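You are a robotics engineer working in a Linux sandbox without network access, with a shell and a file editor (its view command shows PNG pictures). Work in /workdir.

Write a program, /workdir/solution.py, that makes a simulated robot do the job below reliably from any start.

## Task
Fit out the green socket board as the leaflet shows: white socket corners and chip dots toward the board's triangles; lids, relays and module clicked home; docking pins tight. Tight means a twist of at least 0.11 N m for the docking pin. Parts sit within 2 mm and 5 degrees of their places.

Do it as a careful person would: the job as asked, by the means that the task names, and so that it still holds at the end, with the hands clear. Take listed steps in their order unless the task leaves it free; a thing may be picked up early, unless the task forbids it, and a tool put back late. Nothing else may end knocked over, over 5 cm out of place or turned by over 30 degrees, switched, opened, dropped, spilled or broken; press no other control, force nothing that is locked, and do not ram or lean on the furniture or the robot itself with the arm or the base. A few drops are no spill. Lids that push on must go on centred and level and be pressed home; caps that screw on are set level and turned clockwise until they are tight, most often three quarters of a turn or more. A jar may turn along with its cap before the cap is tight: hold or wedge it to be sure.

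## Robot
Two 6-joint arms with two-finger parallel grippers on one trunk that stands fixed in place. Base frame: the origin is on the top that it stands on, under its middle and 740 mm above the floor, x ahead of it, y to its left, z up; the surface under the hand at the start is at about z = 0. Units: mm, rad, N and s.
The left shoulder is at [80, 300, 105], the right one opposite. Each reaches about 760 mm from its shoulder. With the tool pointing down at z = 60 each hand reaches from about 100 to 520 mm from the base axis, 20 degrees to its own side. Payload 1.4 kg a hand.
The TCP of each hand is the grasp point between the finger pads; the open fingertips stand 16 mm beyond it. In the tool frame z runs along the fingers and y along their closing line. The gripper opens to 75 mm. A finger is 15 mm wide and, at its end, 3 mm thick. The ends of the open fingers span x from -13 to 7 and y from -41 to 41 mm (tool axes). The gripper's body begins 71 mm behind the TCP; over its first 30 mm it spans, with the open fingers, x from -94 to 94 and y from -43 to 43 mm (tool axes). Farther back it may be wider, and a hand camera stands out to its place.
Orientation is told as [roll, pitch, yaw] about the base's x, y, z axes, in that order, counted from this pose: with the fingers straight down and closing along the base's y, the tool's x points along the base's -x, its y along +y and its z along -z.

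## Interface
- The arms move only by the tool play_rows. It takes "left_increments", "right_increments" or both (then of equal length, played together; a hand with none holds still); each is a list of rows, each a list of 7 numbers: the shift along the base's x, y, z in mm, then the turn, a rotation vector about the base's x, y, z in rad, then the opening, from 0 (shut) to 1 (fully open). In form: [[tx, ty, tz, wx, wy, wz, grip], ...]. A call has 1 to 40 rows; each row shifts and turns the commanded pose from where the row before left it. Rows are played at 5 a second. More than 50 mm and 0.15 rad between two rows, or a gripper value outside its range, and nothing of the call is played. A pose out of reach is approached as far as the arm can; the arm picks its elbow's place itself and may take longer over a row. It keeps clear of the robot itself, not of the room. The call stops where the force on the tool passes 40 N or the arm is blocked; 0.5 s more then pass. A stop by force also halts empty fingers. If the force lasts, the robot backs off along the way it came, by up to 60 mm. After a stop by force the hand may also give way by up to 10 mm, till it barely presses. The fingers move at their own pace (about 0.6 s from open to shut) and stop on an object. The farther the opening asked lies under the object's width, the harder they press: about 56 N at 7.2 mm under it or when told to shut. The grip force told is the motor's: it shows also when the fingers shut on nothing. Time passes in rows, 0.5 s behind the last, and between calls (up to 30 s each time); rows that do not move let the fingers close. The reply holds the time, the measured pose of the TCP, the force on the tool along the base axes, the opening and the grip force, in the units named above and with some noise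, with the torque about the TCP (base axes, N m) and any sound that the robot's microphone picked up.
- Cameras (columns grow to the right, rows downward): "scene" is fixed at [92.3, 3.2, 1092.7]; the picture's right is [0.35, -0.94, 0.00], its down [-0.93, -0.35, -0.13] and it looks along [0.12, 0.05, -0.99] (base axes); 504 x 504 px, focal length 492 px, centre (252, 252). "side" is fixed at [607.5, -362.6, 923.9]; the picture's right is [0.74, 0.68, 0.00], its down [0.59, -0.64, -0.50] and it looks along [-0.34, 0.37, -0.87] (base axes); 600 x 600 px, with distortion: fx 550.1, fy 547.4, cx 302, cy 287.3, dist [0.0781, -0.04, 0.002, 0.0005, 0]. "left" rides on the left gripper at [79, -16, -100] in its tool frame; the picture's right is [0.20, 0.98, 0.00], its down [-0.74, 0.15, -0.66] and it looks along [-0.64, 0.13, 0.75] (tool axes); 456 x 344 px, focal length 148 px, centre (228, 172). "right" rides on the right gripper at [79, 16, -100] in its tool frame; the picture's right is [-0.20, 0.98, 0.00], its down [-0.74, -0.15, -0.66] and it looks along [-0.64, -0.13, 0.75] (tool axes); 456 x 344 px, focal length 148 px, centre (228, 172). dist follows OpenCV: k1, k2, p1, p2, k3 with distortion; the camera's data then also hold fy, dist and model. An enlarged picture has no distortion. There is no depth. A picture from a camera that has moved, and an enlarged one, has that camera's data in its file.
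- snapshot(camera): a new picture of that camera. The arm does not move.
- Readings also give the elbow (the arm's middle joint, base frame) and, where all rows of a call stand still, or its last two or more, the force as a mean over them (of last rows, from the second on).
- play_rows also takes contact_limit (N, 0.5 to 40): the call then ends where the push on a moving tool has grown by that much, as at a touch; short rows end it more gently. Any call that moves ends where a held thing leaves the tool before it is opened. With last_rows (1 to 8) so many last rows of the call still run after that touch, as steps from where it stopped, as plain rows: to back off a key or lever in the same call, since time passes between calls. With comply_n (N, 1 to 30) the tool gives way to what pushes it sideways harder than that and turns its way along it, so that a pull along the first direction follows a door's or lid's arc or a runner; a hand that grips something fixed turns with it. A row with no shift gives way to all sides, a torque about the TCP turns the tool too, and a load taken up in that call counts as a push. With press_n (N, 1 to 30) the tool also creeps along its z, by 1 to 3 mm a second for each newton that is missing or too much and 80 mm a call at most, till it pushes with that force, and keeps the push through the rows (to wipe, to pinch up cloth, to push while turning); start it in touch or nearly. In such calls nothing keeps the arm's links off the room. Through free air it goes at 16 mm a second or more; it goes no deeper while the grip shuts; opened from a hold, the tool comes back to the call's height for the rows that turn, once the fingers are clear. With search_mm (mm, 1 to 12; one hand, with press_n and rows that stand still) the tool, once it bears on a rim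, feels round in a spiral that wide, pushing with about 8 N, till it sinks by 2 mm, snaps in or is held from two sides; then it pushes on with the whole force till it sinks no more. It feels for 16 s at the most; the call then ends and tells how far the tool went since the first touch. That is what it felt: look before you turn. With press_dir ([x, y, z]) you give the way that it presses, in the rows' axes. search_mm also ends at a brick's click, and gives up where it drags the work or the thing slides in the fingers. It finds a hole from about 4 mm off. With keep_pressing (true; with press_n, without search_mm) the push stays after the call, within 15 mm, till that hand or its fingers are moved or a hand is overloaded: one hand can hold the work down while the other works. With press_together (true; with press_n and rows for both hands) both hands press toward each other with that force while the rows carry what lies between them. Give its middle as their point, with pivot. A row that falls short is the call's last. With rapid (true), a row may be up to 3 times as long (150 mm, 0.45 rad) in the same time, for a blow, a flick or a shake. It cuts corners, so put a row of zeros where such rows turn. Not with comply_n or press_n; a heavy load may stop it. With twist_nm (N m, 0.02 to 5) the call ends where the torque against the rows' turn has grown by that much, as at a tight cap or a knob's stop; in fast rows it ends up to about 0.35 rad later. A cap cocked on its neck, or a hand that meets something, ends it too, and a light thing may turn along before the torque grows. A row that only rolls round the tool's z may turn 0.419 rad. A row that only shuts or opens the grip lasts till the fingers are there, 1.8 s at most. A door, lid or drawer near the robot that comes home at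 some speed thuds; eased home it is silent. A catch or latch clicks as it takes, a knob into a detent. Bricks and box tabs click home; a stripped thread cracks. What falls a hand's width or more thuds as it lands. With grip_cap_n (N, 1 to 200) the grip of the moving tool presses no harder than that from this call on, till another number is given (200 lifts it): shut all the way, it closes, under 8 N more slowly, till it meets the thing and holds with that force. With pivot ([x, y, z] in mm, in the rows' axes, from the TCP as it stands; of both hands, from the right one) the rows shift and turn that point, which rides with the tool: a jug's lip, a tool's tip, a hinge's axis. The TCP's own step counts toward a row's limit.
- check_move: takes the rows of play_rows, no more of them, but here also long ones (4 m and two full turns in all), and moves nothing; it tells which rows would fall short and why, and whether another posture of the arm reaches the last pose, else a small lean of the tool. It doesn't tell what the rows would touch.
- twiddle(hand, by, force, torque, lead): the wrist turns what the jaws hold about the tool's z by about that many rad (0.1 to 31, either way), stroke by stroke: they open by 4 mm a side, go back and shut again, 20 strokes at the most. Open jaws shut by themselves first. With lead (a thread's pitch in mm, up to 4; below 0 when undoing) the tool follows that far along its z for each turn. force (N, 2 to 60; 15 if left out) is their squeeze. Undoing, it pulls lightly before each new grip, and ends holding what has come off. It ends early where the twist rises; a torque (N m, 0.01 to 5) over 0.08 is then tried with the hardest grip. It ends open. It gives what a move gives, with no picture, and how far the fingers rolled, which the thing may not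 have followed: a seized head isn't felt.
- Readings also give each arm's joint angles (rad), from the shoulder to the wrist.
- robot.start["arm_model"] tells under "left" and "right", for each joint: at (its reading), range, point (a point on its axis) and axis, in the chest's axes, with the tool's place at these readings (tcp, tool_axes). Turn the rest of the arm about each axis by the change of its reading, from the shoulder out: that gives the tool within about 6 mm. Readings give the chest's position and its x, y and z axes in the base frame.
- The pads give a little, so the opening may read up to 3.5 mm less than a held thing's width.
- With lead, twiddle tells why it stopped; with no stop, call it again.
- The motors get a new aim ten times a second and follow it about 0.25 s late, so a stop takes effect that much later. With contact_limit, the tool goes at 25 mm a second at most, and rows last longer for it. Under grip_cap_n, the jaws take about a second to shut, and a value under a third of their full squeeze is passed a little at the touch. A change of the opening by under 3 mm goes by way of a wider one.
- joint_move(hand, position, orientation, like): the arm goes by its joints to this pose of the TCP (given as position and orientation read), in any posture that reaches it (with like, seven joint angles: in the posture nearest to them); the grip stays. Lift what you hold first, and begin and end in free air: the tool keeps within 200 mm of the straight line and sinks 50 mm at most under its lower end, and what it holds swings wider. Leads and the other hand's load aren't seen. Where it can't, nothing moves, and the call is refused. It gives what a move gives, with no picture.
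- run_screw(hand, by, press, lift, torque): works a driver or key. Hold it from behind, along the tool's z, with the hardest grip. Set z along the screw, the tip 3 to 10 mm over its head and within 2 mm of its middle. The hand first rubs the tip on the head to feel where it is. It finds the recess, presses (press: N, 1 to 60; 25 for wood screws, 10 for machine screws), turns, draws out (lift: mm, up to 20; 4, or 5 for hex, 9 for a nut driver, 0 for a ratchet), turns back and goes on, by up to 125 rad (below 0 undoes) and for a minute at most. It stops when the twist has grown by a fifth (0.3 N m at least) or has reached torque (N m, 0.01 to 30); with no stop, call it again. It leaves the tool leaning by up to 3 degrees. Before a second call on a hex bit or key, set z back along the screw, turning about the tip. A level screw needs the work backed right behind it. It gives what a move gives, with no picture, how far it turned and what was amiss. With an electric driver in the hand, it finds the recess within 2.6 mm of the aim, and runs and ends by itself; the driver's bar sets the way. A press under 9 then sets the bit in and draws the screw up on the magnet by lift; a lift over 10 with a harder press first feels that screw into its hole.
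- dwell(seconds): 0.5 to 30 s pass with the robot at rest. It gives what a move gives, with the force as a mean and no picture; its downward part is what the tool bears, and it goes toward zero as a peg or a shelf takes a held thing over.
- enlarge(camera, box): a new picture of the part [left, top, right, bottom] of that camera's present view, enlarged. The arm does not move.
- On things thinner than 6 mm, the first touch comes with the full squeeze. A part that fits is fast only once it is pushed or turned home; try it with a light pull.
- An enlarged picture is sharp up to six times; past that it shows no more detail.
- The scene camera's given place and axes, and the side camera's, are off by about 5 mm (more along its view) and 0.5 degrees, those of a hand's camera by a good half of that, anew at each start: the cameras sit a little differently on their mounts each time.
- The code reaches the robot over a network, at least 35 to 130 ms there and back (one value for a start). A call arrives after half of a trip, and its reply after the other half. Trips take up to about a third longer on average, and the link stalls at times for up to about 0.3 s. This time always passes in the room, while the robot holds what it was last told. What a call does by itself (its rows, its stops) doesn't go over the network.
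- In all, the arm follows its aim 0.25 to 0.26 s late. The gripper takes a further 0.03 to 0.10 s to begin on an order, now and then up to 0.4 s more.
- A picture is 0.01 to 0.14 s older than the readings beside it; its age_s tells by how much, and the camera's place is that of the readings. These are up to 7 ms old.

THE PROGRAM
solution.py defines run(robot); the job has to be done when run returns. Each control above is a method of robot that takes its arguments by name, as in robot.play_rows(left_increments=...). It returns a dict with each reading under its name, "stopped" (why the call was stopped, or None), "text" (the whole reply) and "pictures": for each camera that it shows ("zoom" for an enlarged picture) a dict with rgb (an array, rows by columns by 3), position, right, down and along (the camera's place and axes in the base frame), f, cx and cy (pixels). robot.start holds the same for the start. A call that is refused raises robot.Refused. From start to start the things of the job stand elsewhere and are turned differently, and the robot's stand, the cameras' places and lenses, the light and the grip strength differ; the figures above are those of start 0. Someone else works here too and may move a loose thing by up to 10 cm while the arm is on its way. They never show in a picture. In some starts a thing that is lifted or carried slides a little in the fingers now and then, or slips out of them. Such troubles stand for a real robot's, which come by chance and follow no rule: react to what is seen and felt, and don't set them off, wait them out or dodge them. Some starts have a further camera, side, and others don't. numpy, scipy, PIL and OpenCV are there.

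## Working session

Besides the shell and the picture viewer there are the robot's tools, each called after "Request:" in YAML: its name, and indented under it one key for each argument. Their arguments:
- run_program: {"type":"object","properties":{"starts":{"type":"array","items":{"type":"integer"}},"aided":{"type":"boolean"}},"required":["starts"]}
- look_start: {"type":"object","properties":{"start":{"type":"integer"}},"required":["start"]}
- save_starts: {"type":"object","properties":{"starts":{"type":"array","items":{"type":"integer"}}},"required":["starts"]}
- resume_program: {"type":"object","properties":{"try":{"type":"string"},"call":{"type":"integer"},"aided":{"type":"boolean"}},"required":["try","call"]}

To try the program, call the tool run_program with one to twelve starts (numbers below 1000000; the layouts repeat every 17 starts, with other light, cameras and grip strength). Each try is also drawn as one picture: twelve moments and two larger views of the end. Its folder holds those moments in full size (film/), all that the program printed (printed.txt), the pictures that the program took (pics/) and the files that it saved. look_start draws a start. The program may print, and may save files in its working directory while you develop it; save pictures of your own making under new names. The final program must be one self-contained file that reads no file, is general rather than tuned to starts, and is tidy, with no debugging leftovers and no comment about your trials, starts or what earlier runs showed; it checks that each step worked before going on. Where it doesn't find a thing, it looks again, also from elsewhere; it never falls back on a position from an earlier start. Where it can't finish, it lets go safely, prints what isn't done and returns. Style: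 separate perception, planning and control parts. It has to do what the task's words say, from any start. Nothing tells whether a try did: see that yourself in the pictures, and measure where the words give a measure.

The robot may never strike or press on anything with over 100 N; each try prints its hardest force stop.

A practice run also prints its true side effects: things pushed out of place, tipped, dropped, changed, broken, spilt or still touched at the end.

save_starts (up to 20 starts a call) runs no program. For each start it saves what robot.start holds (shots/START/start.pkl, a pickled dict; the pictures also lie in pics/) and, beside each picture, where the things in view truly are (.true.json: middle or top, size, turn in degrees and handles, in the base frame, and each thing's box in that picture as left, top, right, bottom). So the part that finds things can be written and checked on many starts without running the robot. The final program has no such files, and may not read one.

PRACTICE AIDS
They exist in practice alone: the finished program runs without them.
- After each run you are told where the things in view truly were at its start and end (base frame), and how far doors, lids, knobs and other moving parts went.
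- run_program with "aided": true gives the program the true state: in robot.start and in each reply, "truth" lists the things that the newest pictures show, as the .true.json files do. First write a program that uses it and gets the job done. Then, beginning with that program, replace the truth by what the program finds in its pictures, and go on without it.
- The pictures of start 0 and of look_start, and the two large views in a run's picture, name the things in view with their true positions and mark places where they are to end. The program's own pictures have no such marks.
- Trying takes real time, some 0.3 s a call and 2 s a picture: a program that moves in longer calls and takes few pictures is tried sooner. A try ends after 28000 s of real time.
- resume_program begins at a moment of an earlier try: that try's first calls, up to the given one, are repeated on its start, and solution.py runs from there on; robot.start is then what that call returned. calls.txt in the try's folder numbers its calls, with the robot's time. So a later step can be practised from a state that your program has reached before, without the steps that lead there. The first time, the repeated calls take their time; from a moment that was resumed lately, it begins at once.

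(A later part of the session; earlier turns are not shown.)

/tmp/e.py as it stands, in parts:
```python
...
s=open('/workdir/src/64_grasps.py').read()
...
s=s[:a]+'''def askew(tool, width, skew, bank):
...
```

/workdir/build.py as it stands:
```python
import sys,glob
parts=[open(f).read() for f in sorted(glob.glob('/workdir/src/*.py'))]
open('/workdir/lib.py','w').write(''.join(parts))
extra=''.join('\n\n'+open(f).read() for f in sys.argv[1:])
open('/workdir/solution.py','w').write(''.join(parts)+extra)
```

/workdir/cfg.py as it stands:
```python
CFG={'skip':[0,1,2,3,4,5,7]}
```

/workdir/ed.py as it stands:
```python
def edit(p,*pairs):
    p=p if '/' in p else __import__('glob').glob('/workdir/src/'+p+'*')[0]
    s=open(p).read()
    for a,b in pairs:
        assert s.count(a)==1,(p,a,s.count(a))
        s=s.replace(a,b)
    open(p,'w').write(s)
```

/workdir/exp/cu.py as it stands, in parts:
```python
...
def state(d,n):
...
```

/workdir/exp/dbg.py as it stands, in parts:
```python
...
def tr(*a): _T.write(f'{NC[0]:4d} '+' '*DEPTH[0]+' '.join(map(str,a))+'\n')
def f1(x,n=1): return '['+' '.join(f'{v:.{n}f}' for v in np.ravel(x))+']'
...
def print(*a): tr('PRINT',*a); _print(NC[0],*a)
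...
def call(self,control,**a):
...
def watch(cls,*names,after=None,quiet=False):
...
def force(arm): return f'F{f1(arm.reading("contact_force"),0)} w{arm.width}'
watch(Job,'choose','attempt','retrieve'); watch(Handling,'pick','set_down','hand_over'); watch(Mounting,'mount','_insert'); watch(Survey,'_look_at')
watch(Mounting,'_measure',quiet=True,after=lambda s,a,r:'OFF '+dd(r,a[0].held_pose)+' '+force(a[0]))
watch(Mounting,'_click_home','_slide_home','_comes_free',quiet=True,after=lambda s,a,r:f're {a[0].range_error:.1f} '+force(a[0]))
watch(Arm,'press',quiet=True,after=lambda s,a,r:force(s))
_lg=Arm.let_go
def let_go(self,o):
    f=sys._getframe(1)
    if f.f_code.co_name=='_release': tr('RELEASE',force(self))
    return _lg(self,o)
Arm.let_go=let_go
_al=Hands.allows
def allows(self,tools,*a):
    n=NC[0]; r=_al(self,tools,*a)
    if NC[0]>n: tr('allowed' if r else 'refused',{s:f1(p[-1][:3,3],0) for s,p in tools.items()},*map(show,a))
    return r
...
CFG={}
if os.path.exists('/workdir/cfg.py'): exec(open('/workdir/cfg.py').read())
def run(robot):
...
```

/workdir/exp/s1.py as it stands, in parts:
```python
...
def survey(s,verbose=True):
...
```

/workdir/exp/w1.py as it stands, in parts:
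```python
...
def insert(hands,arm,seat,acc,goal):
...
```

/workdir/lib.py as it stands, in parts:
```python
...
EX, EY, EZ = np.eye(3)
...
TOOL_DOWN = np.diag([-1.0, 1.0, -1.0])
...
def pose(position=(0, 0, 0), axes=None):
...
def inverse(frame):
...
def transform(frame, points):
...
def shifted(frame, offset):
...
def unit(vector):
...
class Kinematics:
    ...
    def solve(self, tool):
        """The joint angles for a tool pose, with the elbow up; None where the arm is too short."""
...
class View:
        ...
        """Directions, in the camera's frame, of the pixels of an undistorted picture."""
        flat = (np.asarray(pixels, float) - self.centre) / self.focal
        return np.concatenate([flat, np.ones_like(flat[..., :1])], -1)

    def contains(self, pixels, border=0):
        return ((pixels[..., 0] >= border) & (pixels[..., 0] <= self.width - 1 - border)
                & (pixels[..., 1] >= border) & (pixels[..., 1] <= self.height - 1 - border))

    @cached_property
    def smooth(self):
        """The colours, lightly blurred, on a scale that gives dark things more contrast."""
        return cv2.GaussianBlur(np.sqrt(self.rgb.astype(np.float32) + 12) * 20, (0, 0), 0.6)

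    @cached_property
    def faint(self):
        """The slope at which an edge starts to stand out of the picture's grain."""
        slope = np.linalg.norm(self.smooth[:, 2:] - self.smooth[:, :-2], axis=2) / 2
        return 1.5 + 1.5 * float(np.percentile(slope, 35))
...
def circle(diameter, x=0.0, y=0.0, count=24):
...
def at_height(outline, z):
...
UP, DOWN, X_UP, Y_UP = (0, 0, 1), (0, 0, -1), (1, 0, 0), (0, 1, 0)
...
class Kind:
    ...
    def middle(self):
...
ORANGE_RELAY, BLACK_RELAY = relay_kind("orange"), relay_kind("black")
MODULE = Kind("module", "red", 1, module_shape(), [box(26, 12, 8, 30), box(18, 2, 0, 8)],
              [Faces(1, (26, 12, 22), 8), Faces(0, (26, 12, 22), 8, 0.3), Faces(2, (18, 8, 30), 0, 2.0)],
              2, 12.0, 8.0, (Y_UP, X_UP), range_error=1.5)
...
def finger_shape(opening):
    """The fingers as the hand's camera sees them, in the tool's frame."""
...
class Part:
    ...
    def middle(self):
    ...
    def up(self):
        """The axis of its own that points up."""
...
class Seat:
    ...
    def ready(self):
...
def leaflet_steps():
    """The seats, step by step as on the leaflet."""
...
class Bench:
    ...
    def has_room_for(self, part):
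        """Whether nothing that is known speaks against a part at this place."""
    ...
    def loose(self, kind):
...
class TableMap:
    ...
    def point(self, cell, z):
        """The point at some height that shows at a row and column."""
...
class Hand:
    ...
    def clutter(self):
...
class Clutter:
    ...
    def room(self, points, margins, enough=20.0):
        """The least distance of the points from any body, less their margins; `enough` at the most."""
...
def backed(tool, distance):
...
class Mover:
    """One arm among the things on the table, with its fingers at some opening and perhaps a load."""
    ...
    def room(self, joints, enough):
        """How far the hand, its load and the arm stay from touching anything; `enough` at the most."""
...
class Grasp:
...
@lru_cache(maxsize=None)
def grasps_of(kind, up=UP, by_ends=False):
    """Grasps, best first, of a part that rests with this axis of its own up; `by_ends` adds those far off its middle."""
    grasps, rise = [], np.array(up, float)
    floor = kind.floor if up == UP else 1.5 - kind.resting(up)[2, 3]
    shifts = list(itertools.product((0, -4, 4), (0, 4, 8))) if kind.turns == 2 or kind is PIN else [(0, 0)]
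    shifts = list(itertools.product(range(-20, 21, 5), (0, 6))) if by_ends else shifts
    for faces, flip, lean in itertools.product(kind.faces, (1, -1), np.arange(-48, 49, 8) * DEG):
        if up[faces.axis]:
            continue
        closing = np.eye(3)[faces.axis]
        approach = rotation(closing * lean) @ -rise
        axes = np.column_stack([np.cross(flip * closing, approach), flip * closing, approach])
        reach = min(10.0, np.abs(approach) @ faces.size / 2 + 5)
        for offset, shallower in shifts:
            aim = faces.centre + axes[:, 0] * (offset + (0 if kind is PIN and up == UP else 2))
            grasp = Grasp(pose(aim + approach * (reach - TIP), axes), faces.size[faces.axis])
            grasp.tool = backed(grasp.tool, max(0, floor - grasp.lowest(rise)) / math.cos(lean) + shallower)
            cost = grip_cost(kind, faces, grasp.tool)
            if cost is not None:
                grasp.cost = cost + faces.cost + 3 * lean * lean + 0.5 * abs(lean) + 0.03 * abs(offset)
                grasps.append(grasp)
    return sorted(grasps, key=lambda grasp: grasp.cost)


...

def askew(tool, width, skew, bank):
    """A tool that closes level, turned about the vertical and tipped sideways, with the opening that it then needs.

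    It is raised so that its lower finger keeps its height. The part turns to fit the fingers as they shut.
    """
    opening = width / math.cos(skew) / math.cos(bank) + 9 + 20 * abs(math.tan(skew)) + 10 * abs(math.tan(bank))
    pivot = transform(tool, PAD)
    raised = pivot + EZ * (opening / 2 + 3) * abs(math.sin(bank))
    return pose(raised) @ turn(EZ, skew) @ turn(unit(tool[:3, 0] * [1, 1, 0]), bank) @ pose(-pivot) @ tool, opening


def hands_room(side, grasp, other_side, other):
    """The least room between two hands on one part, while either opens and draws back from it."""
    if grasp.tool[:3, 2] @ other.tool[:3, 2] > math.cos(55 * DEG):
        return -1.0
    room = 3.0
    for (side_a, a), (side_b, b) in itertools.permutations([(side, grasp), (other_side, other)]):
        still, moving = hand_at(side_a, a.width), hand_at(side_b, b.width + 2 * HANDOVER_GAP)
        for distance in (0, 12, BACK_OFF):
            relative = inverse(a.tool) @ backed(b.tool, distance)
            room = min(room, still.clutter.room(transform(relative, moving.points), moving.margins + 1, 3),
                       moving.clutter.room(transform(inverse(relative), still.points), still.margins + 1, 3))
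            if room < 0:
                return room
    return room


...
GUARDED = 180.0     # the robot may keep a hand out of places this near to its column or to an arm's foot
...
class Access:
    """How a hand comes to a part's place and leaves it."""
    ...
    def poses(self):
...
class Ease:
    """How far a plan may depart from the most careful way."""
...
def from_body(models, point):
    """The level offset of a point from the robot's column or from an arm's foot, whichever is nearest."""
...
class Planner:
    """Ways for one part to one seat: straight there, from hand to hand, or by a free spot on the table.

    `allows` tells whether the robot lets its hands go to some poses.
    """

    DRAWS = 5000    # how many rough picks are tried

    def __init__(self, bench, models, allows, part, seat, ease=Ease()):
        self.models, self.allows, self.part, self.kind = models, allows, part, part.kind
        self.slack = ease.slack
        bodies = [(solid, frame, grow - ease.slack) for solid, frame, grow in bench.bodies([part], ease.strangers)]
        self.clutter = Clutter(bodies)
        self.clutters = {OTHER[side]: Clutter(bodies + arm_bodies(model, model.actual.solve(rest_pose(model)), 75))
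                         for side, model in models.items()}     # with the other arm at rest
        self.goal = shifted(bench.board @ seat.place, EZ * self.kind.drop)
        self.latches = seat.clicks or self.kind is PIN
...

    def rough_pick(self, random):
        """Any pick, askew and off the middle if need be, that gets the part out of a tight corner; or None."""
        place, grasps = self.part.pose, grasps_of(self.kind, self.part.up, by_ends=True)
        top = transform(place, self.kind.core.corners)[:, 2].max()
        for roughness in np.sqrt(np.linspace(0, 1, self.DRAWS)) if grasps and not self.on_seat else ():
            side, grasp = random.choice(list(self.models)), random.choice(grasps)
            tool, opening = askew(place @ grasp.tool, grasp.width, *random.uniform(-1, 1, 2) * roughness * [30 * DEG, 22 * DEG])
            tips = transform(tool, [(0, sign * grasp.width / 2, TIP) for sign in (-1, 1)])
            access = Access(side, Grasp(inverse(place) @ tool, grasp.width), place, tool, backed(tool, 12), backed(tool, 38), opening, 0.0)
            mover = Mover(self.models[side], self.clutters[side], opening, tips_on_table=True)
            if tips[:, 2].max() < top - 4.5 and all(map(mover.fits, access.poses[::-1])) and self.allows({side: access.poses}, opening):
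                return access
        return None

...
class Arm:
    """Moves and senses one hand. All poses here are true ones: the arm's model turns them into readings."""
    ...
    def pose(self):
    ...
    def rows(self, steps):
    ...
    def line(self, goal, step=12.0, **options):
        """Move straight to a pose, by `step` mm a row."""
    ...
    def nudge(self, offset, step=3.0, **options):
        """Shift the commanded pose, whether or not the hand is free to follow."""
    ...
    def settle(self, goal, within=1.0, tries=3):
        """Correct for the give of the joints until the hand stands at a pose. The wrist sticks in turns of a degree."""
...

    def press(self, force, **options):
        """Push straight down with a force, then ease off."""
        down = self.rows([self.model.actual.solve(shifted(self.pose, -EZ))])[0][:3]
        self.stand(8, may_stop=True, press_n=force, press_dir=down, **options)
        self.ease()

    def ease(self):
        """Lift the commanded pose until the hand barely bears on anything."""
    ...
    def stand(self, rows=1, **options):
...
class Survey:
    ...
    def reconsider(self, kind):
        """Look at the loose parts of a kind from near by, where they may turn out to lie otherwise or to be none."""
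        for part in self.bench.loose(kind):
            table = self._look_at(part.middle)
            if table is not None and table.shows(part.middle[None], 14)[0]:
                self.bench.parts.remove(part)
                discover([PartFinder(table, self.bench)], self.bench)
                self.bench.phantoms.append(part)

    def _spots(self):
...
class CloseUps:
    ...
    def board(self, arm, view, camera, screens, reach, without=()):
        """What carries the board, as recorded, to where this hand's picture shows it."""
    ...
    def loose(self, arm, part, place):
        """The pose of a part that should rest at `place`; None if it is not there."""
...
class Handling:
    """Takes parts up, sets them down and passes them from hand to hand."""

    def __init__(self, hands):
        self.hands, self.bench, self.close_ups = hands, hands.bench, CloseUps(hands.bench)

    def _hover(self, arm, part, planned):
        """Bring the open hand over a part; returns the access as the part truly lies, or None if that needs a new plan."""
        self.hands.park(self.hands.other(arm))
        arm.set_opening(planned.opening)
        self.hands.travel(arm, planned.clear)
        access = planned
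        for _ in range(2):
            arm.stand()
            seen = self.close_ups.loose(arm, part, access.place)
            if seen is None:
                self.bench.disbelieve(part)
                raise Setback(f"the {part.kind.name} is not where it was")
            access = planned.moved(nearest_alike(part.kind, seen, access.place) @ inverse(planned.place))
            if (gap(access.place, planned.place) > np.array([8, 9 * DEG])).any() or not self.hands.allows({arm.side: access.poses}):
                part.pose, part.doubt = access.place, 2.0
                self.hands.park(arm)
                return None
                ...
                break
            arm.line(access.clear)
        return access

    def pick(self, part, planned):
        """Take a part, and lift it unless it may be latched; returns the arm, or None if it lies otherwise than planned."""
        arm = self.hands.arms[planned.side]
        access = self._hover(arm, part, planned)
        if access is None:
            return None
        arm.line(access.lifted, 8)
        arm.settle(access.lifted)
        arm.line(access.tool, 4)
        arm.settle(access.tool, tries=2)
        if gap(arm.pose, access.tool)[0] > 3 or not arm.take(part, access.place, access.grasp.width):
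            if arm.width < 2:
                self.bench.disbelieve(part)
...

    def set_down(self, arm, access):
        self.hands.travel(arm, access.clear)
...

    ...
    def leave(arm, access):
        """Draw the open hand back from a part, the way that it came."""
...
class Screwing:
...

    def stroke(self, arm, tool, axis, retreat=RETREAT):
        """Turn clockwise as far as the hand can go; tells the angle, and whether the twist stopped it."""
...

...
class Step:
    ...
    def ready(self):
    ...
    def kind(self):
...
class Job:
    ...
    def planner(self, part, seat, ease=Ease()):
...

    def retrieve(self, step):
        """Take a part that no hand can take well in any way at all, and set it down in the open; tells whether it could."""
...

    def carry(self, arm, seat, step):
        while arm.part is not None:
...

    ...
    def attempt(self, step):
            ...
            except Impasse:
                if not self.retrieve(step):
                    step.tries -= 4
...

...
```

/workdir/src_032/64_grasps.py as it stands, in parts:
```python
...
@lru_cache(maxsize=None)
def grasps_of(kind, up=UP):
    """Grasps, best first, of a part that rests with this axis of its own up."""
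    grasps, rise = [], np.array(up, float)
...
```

```bash
cd /workdir && cat > /tmp/e3.py <<'EOF'
import sys,re; sys.path.insert(0,'/workdir')
from ed import edit
def cut(p,a,b,new):
    p=__import__('glob').glob('/workdir/src/'+p+'*')[0]; s=open(p).read()
    i=s.index(a); j=s.index(b,i) if b else len(s); open(p,'w').write(s[:i]+new+s[j:])
cut('64_','def askew(','def hands_room','')
edit('64_',('def grasps_of(kind, up=UP, by_ends=False):','def grasps_of(kind, up=UP):'),
('rests with this axis of its own up; `by_ends` adds those far off its middle."""','rests with this axis of its own up."""'),
('    shifts = list(itertools.product(range(-20, 21, 5), (0, 6))) if by_ends else shifts\n',''))
edit('66_',('''
    DRAWS = 5000    # how many rough picks are tried
''',''))
cut('66_','    def rough_pick','    @cached_property\n    def _spots','''    def _ways_out(self):
        """Shifts over the table, with nothing in the way, that get the part away from the robot's body and from other things."""
        points = transform(self.part.pose, self.kind.points)

        def worth(shift):
            distance = np.linalg.norm(from_body(self.models, self.part.middle + shift))
            return min(distance, GUARDED) + self.clutter.room(points + shift, 0, 25) - 0.1 * np.linalg.norm(shift)

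        def free(shift):
            x, y, _ = self.part.middle + shift
            return x > 40 and abs(y) < 450 and self.clutter.room(points + shift, 0) > min(self.clutter.room(points, 0), 4) - 0.5

        shifts = [shift for way in at_height(circle(2), 0) for shift in itertools.takewhile(free, np.outer(range(10, 121, 10), way))]
        return [shift for shift in sorted(shifts, key=worth)[-12:] if worth(shift) > worth(np.zeros(3)) + 12]

    def drag(self, random):
        """An access with the shut fingertips on the part's top, and a shift that draws it into the open; or None."""
        place, shifts = self.part.pose, self._ways_out()
        core, tips = transform(place, self.kind.core.corners), finger_shape(0).corners
        top = np.append(core.mean(0)[:2], core[:, 2].max())
        for _ in range(4000 if shifts and not self.on_seat else 0):
            side, shift = list(self.models)[random.integers(2)], random.choice(shifts)
            axes = Rotation.from_euler("ZYZ", random.random(3) * [360, 42, 360], degrees=True).as_matrix() @ TOOL_DOWN
            tool = pose(top + EZ * 2 - min(tips @ axes.T, key=lambda point: point[2]), axes)
            access = Access(side, Grasp(inverse(place) @ tool, 0.0), place, tool, backed(tool, 10), backed(tool, 30), 0.0, 0.0)
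            onward = [shifted(tool, shift * share) for share in (0.25, 0.5, 0.75, 1)] + [shifted(access.clear, shift)]
            mover = Mover(self.models[side], self.clutters[side], 0.0, tips_on_table=True)
            if all(map(mover.fits, access.poses[::-1] + onward)):
                if self.allows({side: access.poses}, 0.0) and self.allows({side: access.poses + onward}, 0.0):
                    return access, shift
        return None

''')
edit('70_',('''    def press(self, force, **options):
        """Push straight down with a force, then ease off."""
        down = self.rows([self.model.actual.solve(shifted(self.pose, -EZ))])[0][:3]
        self.stand(8, may_stop=True, press_n=force, press_dir=down, **options)
        self.ease()
''','''    def pushing_down(self, force):
        """The options with which rows are played while the hand pushes straight down with a force."""
        lower = self.model.actual.solve(shifted(self.pose, -EZ))
        return {"may_stop": True, "press_n": force, "press_dir": list(-EZ) if lower is None else self.rows([lower])[0][:3]}

    def press(self, force, **options):
        """Push straight down with a force, then ease off."""
        self.stand(8, **self.pushing_down(force), **options)
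        self.ease()
'''))
edit('76_',('''    """Takes parts up, sets them down and passes them from hand to hand."""

''','''    """Takes parts up, sets them down, drags them and passes them from hand to hand."""

    DRAG_FORCE = 3.0

'''),
('''    def _hover(self, arm, part, planned):
        """Bring the open hand over a part; returns the access as the part truly lies, or None if that needs a new plan."""
''','''    def _come_to(self, arm, part, planned):
        """Bring the hand down to a part; returns the access as the part truly lies, or None if that needs a new plan."""
'''),
('''            arm.line(access.clear)
        return access
''','''            arm.line(access.clear)
        arm.line(access.lifted, 8)
        arm.settle(access.lifted)
        arm.line(access.tool, 4)
        arm.settle(access.tool, tries=2)
        return access
'''),
('''        access = self._hover(arm, part, planned)
        if access is None:
            return None
        arm.line(access.lifted, 8)
        arm.settle(access.lifted)
        arm.line(access.tool, 4)
        arm.settle(access.tool, tries=2)
''','''        access = self._come_to(arm, part, planned)
        if access is None:
            return None
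'''),
('''    def set_down(self, arm, access):''','''    def drag(self, part, planned, shift):
        """Draw a part over the table, with the shut fingertips bearing lightly on its top."""
        arm = self.hands.arms[planned.side]
        access = self._come_to(arm, part, planned)
        if access is not None:
            arm.stand(8, **arm.pushing_down(self.DRAG_FORCE))
            arm.nudge(shift, 4, **arm.pushing_down(self.DRAG_FORCE))
            part.pose = shifted(access.place, shift)
            self.leave(arm, access)

    def set_down(self, arm, access):'''))
cut('80_','    def retrieve','    def carry','''    def drag_out(self, step):
        """Draw a part that no hand can take where it lies into the open; tells whether there was a way to."""
        for part in self.bench.loose(step.kind):
            way = self.planner(part, step.ready[0], Ease(1.5)).drag(self.random)
            if way is not None:
                self.handling.drag(part, *way)
                return True
        return False

''')
edit('80_',('self.retrieve(step)','self.drag_out(step)'))
edit('74_',('''                self.bench.phantoms.append(part)
''','''                if self.bench.has_room_for(part):
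                    self.bench.phantoms.append(part)
'''))
edit('/workdir/exp/dbg.py',("'retrieve'","'drag_out'"),("watch(Handling,'pick',","watch(Handling,'drag','pick',"),
("def stroke" if False else "watch(Arm,'press',quiet=True,after=lambda s,a,r:force(s))","""watch(Arm,'press',quiet=True,after=lambda s,a,r:force(s))
_pd=Arm.pushing_down
def pd(self,f):
    if f<5: tr('pushing',f1(self.pose[:3,3]),force(self))
    return _pd(self,f)
Arm.pushing_down=pd
_lv=Handling.leave
def lv(arm,access):
    if sys._getframe(1).f_code.co_name=='drag': tr('dragged',f1(arm.pose[:3,3]),force(arm)); arm.link.call('snapshot',camera=arm.side)
    return _lv(arm,access)
Handling.leave=staticmethod(lv)"""))
EOF
python3 /tmp/e3.py; python3 build.py exp/dbg.py; python3 exp/undefined.py | grep -v "unused local"; cat > exp/k13.py <<'EOF'
from cu import *
import time
for d in ('runs/037_start25','runs/037_start42'):
    b,models=state(d,150)
    part=[p for p in b.loose(BLACK_RELAY) if p.middle[0]<200][0]; seat=leaflet_steps()[6][0]
    P=Planner(b,models,lambda *a:True,part,seat,Ease(1.5)); rng=np.random.default_rng(0)
    print(np.round(P._ways_out()).tolist())
    for k in range(3):
        t=time.time(); r=P.drag(rng); print(r and (r[0].side,r[0].tool[:3,2].round(2),r[1].round()),time.time()-t)
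    for p in b.parts[:16]:
        if not p.mounted: print(p.kind.name,p.middle.round(),len(Planner(b,models,lambda *a:True,p,seat,Ease(1.5))._ways_out()),end='; ')
    print()
EOF
./py exp/k13.py
```

```text
unused globals ['run']
unused member View rays
unused member Shape share
unused member Shape owner
[[-0.0, -60.0, 0.0], [13.0, -49.0, 0.0], [-0.0, -70.0, 0.0], [16.0, -58.0, 0.0], [18.0, -68.0, 0.0], [-0.0, -80.0, 0.0], [21.0, -78.0, 0.0], [-0.0, -90.0, 0.0], [23.0, -87.0, 0.0], [-0.0, -100.0, 0.0], [26.0, -97.0, 0.0], [29.0, -107.0, 0.0]]
('right', array([-0.52, -0.  , -0.85]), array([ 18., -68.,   0.])) 0.06938767433166504
('right', array([-0.46,  0.4 , -0.79]), array([ -0., -70.,   0.])) 0.18370747566223145
('right', array([-0.44,  0.45, -0.78]), array([ -0., -80.,   0.])) 0.199873685836792
lid [423.  82.   9.] 0; lid [357. 196.   9.] 0; socket [ 222. -101.    8.] 0; orange relay [ 258. -206.   16.] 0; socket [484. 227.   8.] 0; orange relay [ 493. -374.   16.] 0; module [ 250. -426.    6.] 12; chip [ 199. -299.   23.] 0; chip [ 200. -371.   23.] 0; heat sink [ 498. -222.   14.] 0; docking pin [ 165. -132.   26.] 0; heat sink [71. 72. 14.] 12; docking pin [ 477. -305.   26.] 0; black relay [ 123. -340.    8.] 12; 
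[[16.0, -58.0, 0.0], [-0.0, -70.0, 0.0], [18.0, -68.0, 0.0], [-0.0, -80.0, 0.0], [21.0, -78.0, 0.0], [-0.0, -90.0, 0.0], [23.0, -87.0, 0.0], [-0.0, -100.0, 0.0], [26.0, -97.0, 0.0], [-0.0, -110.0, 0.0], [29.0, -107.0, 0.0], [31.0, -116.0, 0.0]]
('right', array([-0.52, -0.  , -0.85]), array([ 21., -78.,   0.])) 0.047937870025634766
('right', array([-0.44,  0.45, -0.78]), array([ -0., -90.,   0.])) 0.8058433532714844
('right', array([-0.39,  0.27, -0.88]), array([  31., -116.,    0.])) 0.7294495105743408
lid [407.  93.   9.] 0; lid [340. 207.   9.] 0; orange relay [ 244. -197.   16.] 0; orange relay [ 479. -362.   16.] 0; socket [207. -93.   8.] 0; socket [466. 238.   8.] 0; module [ 237. -418.    6.] 12; chip [ 185. -291.   23.] 0; chip [ 188. -363.   23.] 0; black relay [ 206. -185.   16.] 0; heat sink [54. 79. 14.] 12; heat sink [ 483. -212.   14.] 0; docking pin [ 150. -124.   26.] 0; docking pin [ 463. -294.   26.] 0; black relay [ 112. -332.    8.] 12; 
```

```bash
cd /workdir && echo "CFG={'skip':[0,1,2,3,4,5,7],'cap':330}" > cfg.py
```

```text
(no output)
```

Request:
run_program:
  starts: [42,59]

```text
start 42: the program ran to its end; ended at 246 s after 330 calls; force stops 0; side effects: none; picture: runs/039_start42/film.png
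truly, at the start (base frame, mm): test socket middle [218.0, -96.0, 8.0], turned -9.0 degrees; set-up chip middle [196.0, -294.0, 23.0], turned -178.0 degrees; heat sink middle [494.0, -215.0, 14.0], turned 156.0 degrees; test socket middle [478.0, 234.0, 8.0], turned 172.0 degrees; set-up chip middle [198.0, -366.0, 23.0], turned -88.0 degrees; heat sink middle [66.0, 76.0, 14.0], turned -22.0 degrees; socket lid middle [418.0, 89.0, 9.0], turned 18.0 degrees; docking pin middle [161.0, -127.0, 26.0], turned -175.0 degrees; socket lid middle [351.0, 203.0, 9.0], turned -93.0 degrees; docking pin middle [475.0, -298.0, 26.0], turned 179.0 degrees; plug-in relay middle [255.0, -200.0, 16.0], turned -12.0 degrees; plug-in relay middle [217.0, -188.0, 16.0], turned -88.0 degrees; plug-in relay middle [491.0, -367.0, 16.0], turned 44.0 degrees; plug-in relay middle [124.0, -335.0, 8.0], turned 93.0 degrees; memory module middle [248.0, -419.0, 6.0], turned -90.0 degrees; thumb nut middle [381.0, 345.0, 17.0], turned -90.0 degrees
truly, at the end (base frame, mm): test socket middle [218.0, -96.0, 8.0], turned -9.0 degrees; set-up chip middle [196.0, -294.0, 23.0], turned -178.0 degrees; heat sink middle [494.0, -215.0, 14.0], turned 156.0 degrees; test socket middle [478.0, 234.0, 8.0], turned 172.0 degrees; set-up chip middle [198.0, -366.0, 23.0], turned -88.0 degrees; heat sink middle [66.0, 76.0, 14.0], turned -22.0 degrees; socket lid middle [418.0, 89.0, 9.0], turned 18.0 degrees; docking pin middle [161.0, -127.0, 26.0], turned -175.0 degrees; socket lid middle [351.0, 203.0, 9.0], turned -93.0 degrees; docking pin middle [475.0, -298.0, 26.0], turned 179.0 degrees; plug-in relay middle [255.0, -200.0, 16.0], turned -12.0 degrees; plug-in relay middle [413.0, -148.0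, 35.0], turned -90.0 degrees; plug-in relay middle [491.0, -367.0, 16.0], turned 44.0 degrees; plug-in relay middle [120.0, -337.0, 8.0], turned 93.0 degrees; memory module middle [248.0, -419.0, 6.0], turned -90.0 degrees; suction cup middle [329.0, 387.0, 21.0], turned -90.0 degrees
305 Setback: the black relay is not where it was.
CAPPED
calls 331 t 245.5 real 308 cpu 44

start 59: the program ran to its end; ended at 256 s after 330 calls; force stops 0; side effects: none; picture: runs/039_start59/film.png
truly, at the start (base frame, mm): test socket middle [218.0, -96.0, 8.0], turned -9.0 degrees; set-up chip middle [196.0, -294.0, 23.0], turned -178.0 degrees; heat sink middle [494.0, -215.0, 14.0], turned 156.0 degrees; test socket middle [478.0, 234.0, 8.0], turned 172.0 degrees; set-up chip middle [198.0, -366.0, 23.0], turned -88.0 degrees; heat sink middle [66.0, 76.0, 14.0], turned -22.0 degrees; socket lid middle [418.0, 89.0, 9.0], turned 18.0 degrees; docking pin middle [161.0, -127.0, 26.0], turned -175.0 degrees; socket lid middle [351.0, 203.0, 9.0], turned -93.0 degrees; docking pin middle [475.0, -298.0, 26.0], turned 179.0 degrees; plug-in relay middle [255.0, -200.0, 16.0], turned -12.0 degrees; plug-in relay middle [217.0, -188.0, 16.0], turned -88.0 degrees; plug-in relay middle [491.0, -367.0, 16.0], turned 44.0 degrees; plug-in relay middle [124.0, -335.0, 8.0], turned 93.0 degrees; memory module middle [248.0, -419.0, 6.0], turned -90.0 degrees; thumb nut middle [381.0, 345.0, 17.0], turned -90.0 degrees
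truly, at the end (base frame, mm): test socket middle [218.0, -96.0, 8.0], turned -9.0 degrees; set-up chip middle [196.0, -294.0, 23.0], turned -178.0 degrees; heat sink middle [494.0, -215.0, 14.0], turned 156.0 degrees; test socket middle [478.0, 234.0, 8.0], turned 172.0 degrees; set-up chip middle [198.0, -366.0, 23.0], turned -88.0 degrees; heat sink middle [66.0, 76.0, 14.0], turned -22.0 degrees; socket lid middle [389.0, 137.0, 9.0], turned 21.0 degrees; docking pin middle [161.0, -127.0, 26.0], turned -175.0 degrees; socket lid middle [351.0, 203.0, 9.0], turned -93.0 degrees; docking pin middle [475.0, -298.0, 26.0], turned 179.0 degrees; plug-in relay middle [255.0, -200.0, 16.0], turned -12.0 degrees; plug-in relay middle [413.0, -148.0, 35.0], turned -90.0 degrees; plug-in relay middle [491.0, -367.0, 16.0], turned 44.0 degrees; plug-in relay middle [111.0, -401.0, 8.0], turned 94.0 degrees; memory module middle [248.0, -419.0, 6.0], turned -90.0 degrees; suction cup middle [329.0, 387.0, 21.0], turned -90.0 degrees
143 Setback: the black relay is not where it was.
CAPPED
calls 331 t 255.4 real 324 cpu 55
```

```bash
cd /workdir; for s in 42 59; do grep -v "_measure\|search_shape\|_sight\|fit_board\|track_held\|refused" runs/039_start$s/trace.txt | awk '$1>=145' | cut -c1-150 | head -60; done
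```

```text
 146  STATE 146 t 149.8 real 182 cpu 31
 157  choose black relay tries 12 failed 0
 187   SETBACK no hand can get the black relay to its seat
 187  drag_out black relay tries 12 failed 0
 189   allowed {'right': '[111 -331 32]'} 0.00
 190   allowed {'right': '[148 -409 58]'} 0.00
 190   drag black relay[112 -332 8](0, 1, 0) Acc(right w0.0 gap0 lean31 at[127 -331 8] c0.0) [20.8 -77.6 0.0]
 195      fit_resting 0.66 len 940 [0.2 -1.2 -0.1][-0.0 0.2 -1.4]
 195      recognise 0.66 len 940 (0, 1, 0)
 196    allowed {'right': '[112 -332 32]'}
 199      fit_resting 0.67 len 935 [-0.3 -0.3 -0.1][0.1 0.1 -0.6]
 199      recognise 0.67 len 936 (0, 1, 0)
 200    allowed {'right': '[111 -332 32]'}
 205    pushing [111.1 -332.3 32.2] F[-2 -0 1] w0.1
 206    pushing [107.4 -331.1 31.9] F[-0 0 2] w0.1
 207    dragged [124.7 -397.4 16.7] F[-2 5 3] w0.1
 210  = drag_out True  
 210 attempt black relay tries 12 failed 0
 213  STATE 213 t 199.1 real 234 cpu 35
 224  choose black relay tries 11 failed 0
 226   allowed {'right': '[127 -411 17]'} 35.00
 227   allowed {'right': '[128 -411 18]'} 35.00
 228   allowed {'right': '[131 -410 17]'} 35.00
 229   allowed {'right': '[123 -411 17]'} 35.00
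 230   allowed {'right': '[125 -411 18]'} 35.00
 231   allowed {'right': '[132 -410 18]'} 35.00
 232   allowed {'right': '[129 -410 18]'} 35.00
 233   allowed {'right': '[121 -411 18]'} 35.00
 234   allowed {'right': '[124 -411 18]'} 35.00
 236   allowed {'right': '[130 -410 18]'} 26.40
 238   allowed {'right': '[127 -411 21]'} 35.00
 239   allowed {'right': '[124 -411 18]'} 35.00
 241   allowed {'right': '[126 -411 18]'} 26.40
 243   allowed {'right': '[129 -410 22]'} 35.00
 244   allowed {'right': '[131 -410 21]'} 35.00
 245   allowed {'right': '[123 -411 21]'} 35.00
 246   allowed {'right': '[125 -411 22]'} 35.00
 247   allowed {'right': '[128 -411 18]'} 35.00
 248   allowed {'right': '[120 -411 18]'} 35.00
 249   allowed {'right': '[133 -410 22]'} 35.00
 250   allowed {'right': '[125 -411 22]'} 35.00
 251   allowed {'right': '[129 -410 22]'} 35.00
 252   allowed {'right': '[121 -411 22]'} 35.00
 254   allowed {'right': '[131 -410 22]'} 30.00
 256   allowed {'right': '[123 -411 22]'} 35.00
 258   allowed {'right': '[127 -411 22]'} 30.00
 260   allowed {'right': '[122 -411 18]'} 35.00
 262   allowed {'right': '[135 -410 22]'} 30.00
 264   allowed {'right': '[127 -411 25]'} 35.00
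 265   allowed {'right': '[127 -411 22]'} 35.00
 266   allowed {'right': '[118 -411 22]'} 35.00
 267   allowed {'right': '[126 -411 18]'} 35.00
 268   allowed {'right': '[129 -410 26]'} 35.00
 269   allowed {'right': '[131 -410 25]'} 35.00
 270   allowed {'right': '[123 -411 25]'} 35.00
 271   allowed {'right': '[124 -411 26]'} 35.00
 272   allowed {'right': '[125 -411 26]'} 35.00
 273   allowed {'right': '[132 -410 26]'} 35.00
 274   allowed {'right': '[128 -410 26]'} 35.00
 275   allowed {'right': '[120 -411 26]'} 35.00
 146  STATE 146 t 148.1 real 191 cpu 39
 157  GONE lid[416 87 9]
 157  found lid[387 136 9] | missing ['black relay'] spare 0
 168  missing ['black relay']
 168  _look_at [160.0 420.0 12.0]
 172  missing ['black relay']
 172  _look_at [100.0 -420.0 12.0]
 178  missing ['black relay']
 178  _look_at [120.0 220.0 12.0]
 184  missing ['black relay']
 184  _look_at [300.0 460.0 12.0]
 188  missing ['black relay']
 188  _look_at [140.0 320.0 12.0]
 192  missing ['black relay']
 192  _look_at [140.0 -320.0 12.0]
 198  found black relay[118 -335 8](0, 1, 0) | missing [] spare 0
 198  choose black relay tries 11 failed 1
 212   choose black relay tries 11 failed 0
 212    SETBACK no hand can get the black relay to its seat
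 212   SETBACK no hand can get the black relay to its seat
 212  drag_out black relay tries 11 failed 0
 214   allowed {'right': '[118 -334 32]'} 0.00
 215   allowed {'right': '[133 -414 58]'} 0.00
 215   drag black relay[118 -335 8](0, 1, 0) Acc(right w0.0 gap0 lean31 at[133 -334 8] c0.0) [-0.0 -80.3 0.0]
 220      fit_resting 0.62 len 947 [-1.5 -1.0 -0.1][0.0 0.0 0.6]
 220      recognise 0.62 len 947 (0, 1, 0)
 221    allowed {'right': '[116 -335 32]'}
 224      fit_resting 0.63 len 958 [-0.1 -0.5 -0.1][0.0 0.1 -0.1]
 224      recognise 0.62 len 959 (0, 1, 0)
 225    allowed {'right': '[116 -336 32]'}
 229    pushing [116.0 -335.2 32.4] F[0 -1 5] w0.0
 230    pushing [114.1 -334.8 32.4] F[2 0 7] w0.0
 231    dragged [106.1 -407.9 32.9] F[1 2 8] w0.0
 234  = drag_out True  
 234 = attempt None  cpu 13s
 234 attempt black relay tries 11 failed 0
 237  STATE 237 t 229.8 real 289 cpu 53
 248  choose black relay tries 10 failed 0
 250   allowed {'right': '[111 -417 17]'} 35.00
 251   allowed {'right': '[112 -417 18]'} 35.00
 252   allowed {'right': '[115 -417 17]'} 35.00
 253   allowed {'right': '[107 -417 17]'} 35.00
 254   allowed {'right': '[109 -417 18]'} 35.00
 255   allowed {'right': '[116 -417 18]'} 35.00
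 256   allowed {'right': '[113 -417 18]'} 35.00
 257   allowed {'right': '[108 -417 18]'} 35.00
 258   allowed {'right': '[111 -417 21]'} 35.00
 259   allowed {'right': '[113 -417 22]'} 35.00
 260   allowed {'right': '[115 -417 21]'} 35.00
 261   allowed {'right': '[107 -417 21]'} 35.00
 262   allowed {'right': '[109 -417 22]'} 35.00
 263   allowed {'right': '[117 -417 22]'} 35.00
 264   allowed {'right': '[109 -417 22]'} 35.00
 265   allowed {'right': '[113 -417 22]'} 35.00
 266   allowed {'right': '[115 -417 22]'} 35.00
 267   allowed {'right': '[111 -417 22]'} 35.00
 268   allowed {'right': '[119 -417 22]'} 35.00
 269   allowed {'right': '[111 -417 25]'} 35.00
 270   allowed {'right': '[113 -417 26]'} 35.00
 271   allowed {'right': '[115 -417 25]'} 35.00
```

```bash
cd /workdir && cat > /tmp/e4.py <<'EOF'
import sys,re; sys.path.insert(0,'/workdir')
from ed import edit
edit('76_',('DRAG_FORCE = 3.0','DRAG_FORCE = 8.0'),('arm.nudge(shift, 4, **arm','arm.nudge(shift, 2.5, **arm'),('bearing lightly on its top','bearing on its top'))
edit('66_',('tool = pose(top + EZ * 2 - min(','tool = pose(top + EZ * 2 - unit(shift) * 3 - min('),('range(10, 121, 10)','range(10, 91, 10)'))
edit('80_',('''                if not self.drag_out(step):
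                    step.tries -= 4
                    self.survey.reconsider(step.kind)
                    raise
''','''                dragged = self.drag_out(step)
                self.survey.reconsider(step.kind)
                if not dragged:
                    step.tries -= 4
                    raise
'''))
EOF
python3 /tmp/e4.py; python3 build.py exp/dbg.py
cat > cfg.py <<'EOF'
def _hook(job):
    prep=job.prepare
    def p():
        prep()
        if any(q.kind is MODULE and math.dist(q.middle[:2],(248,-419))<25 for q in job.bench.parts) and abs(job.bench.board[1,3]+80)<20:
            job.leaflet=[job.leaflet[6]]; CFG['cap']=900
    job.prepare=p
CFG={'hook':_hook,'cap':1700}
EOF
python3 -c "
for l in (0,4,5,9,10,11,12,8): print(l,[l+17*k for k in range(3,8)])"
```

```text
0 [51, 68, 85, 102, 119]
4 [55, 72, 89, 106, 123]
5 [56, 73, 90, 107, 124]
9 [60, 77, 94, 111, 128]
10 [61, 78, 95, 112, 129]
11 [62, 79, 96, 113, 130]
12 [63, 80, 97, 114, 131]
8 [59, 76, 93, 110, 127]
```

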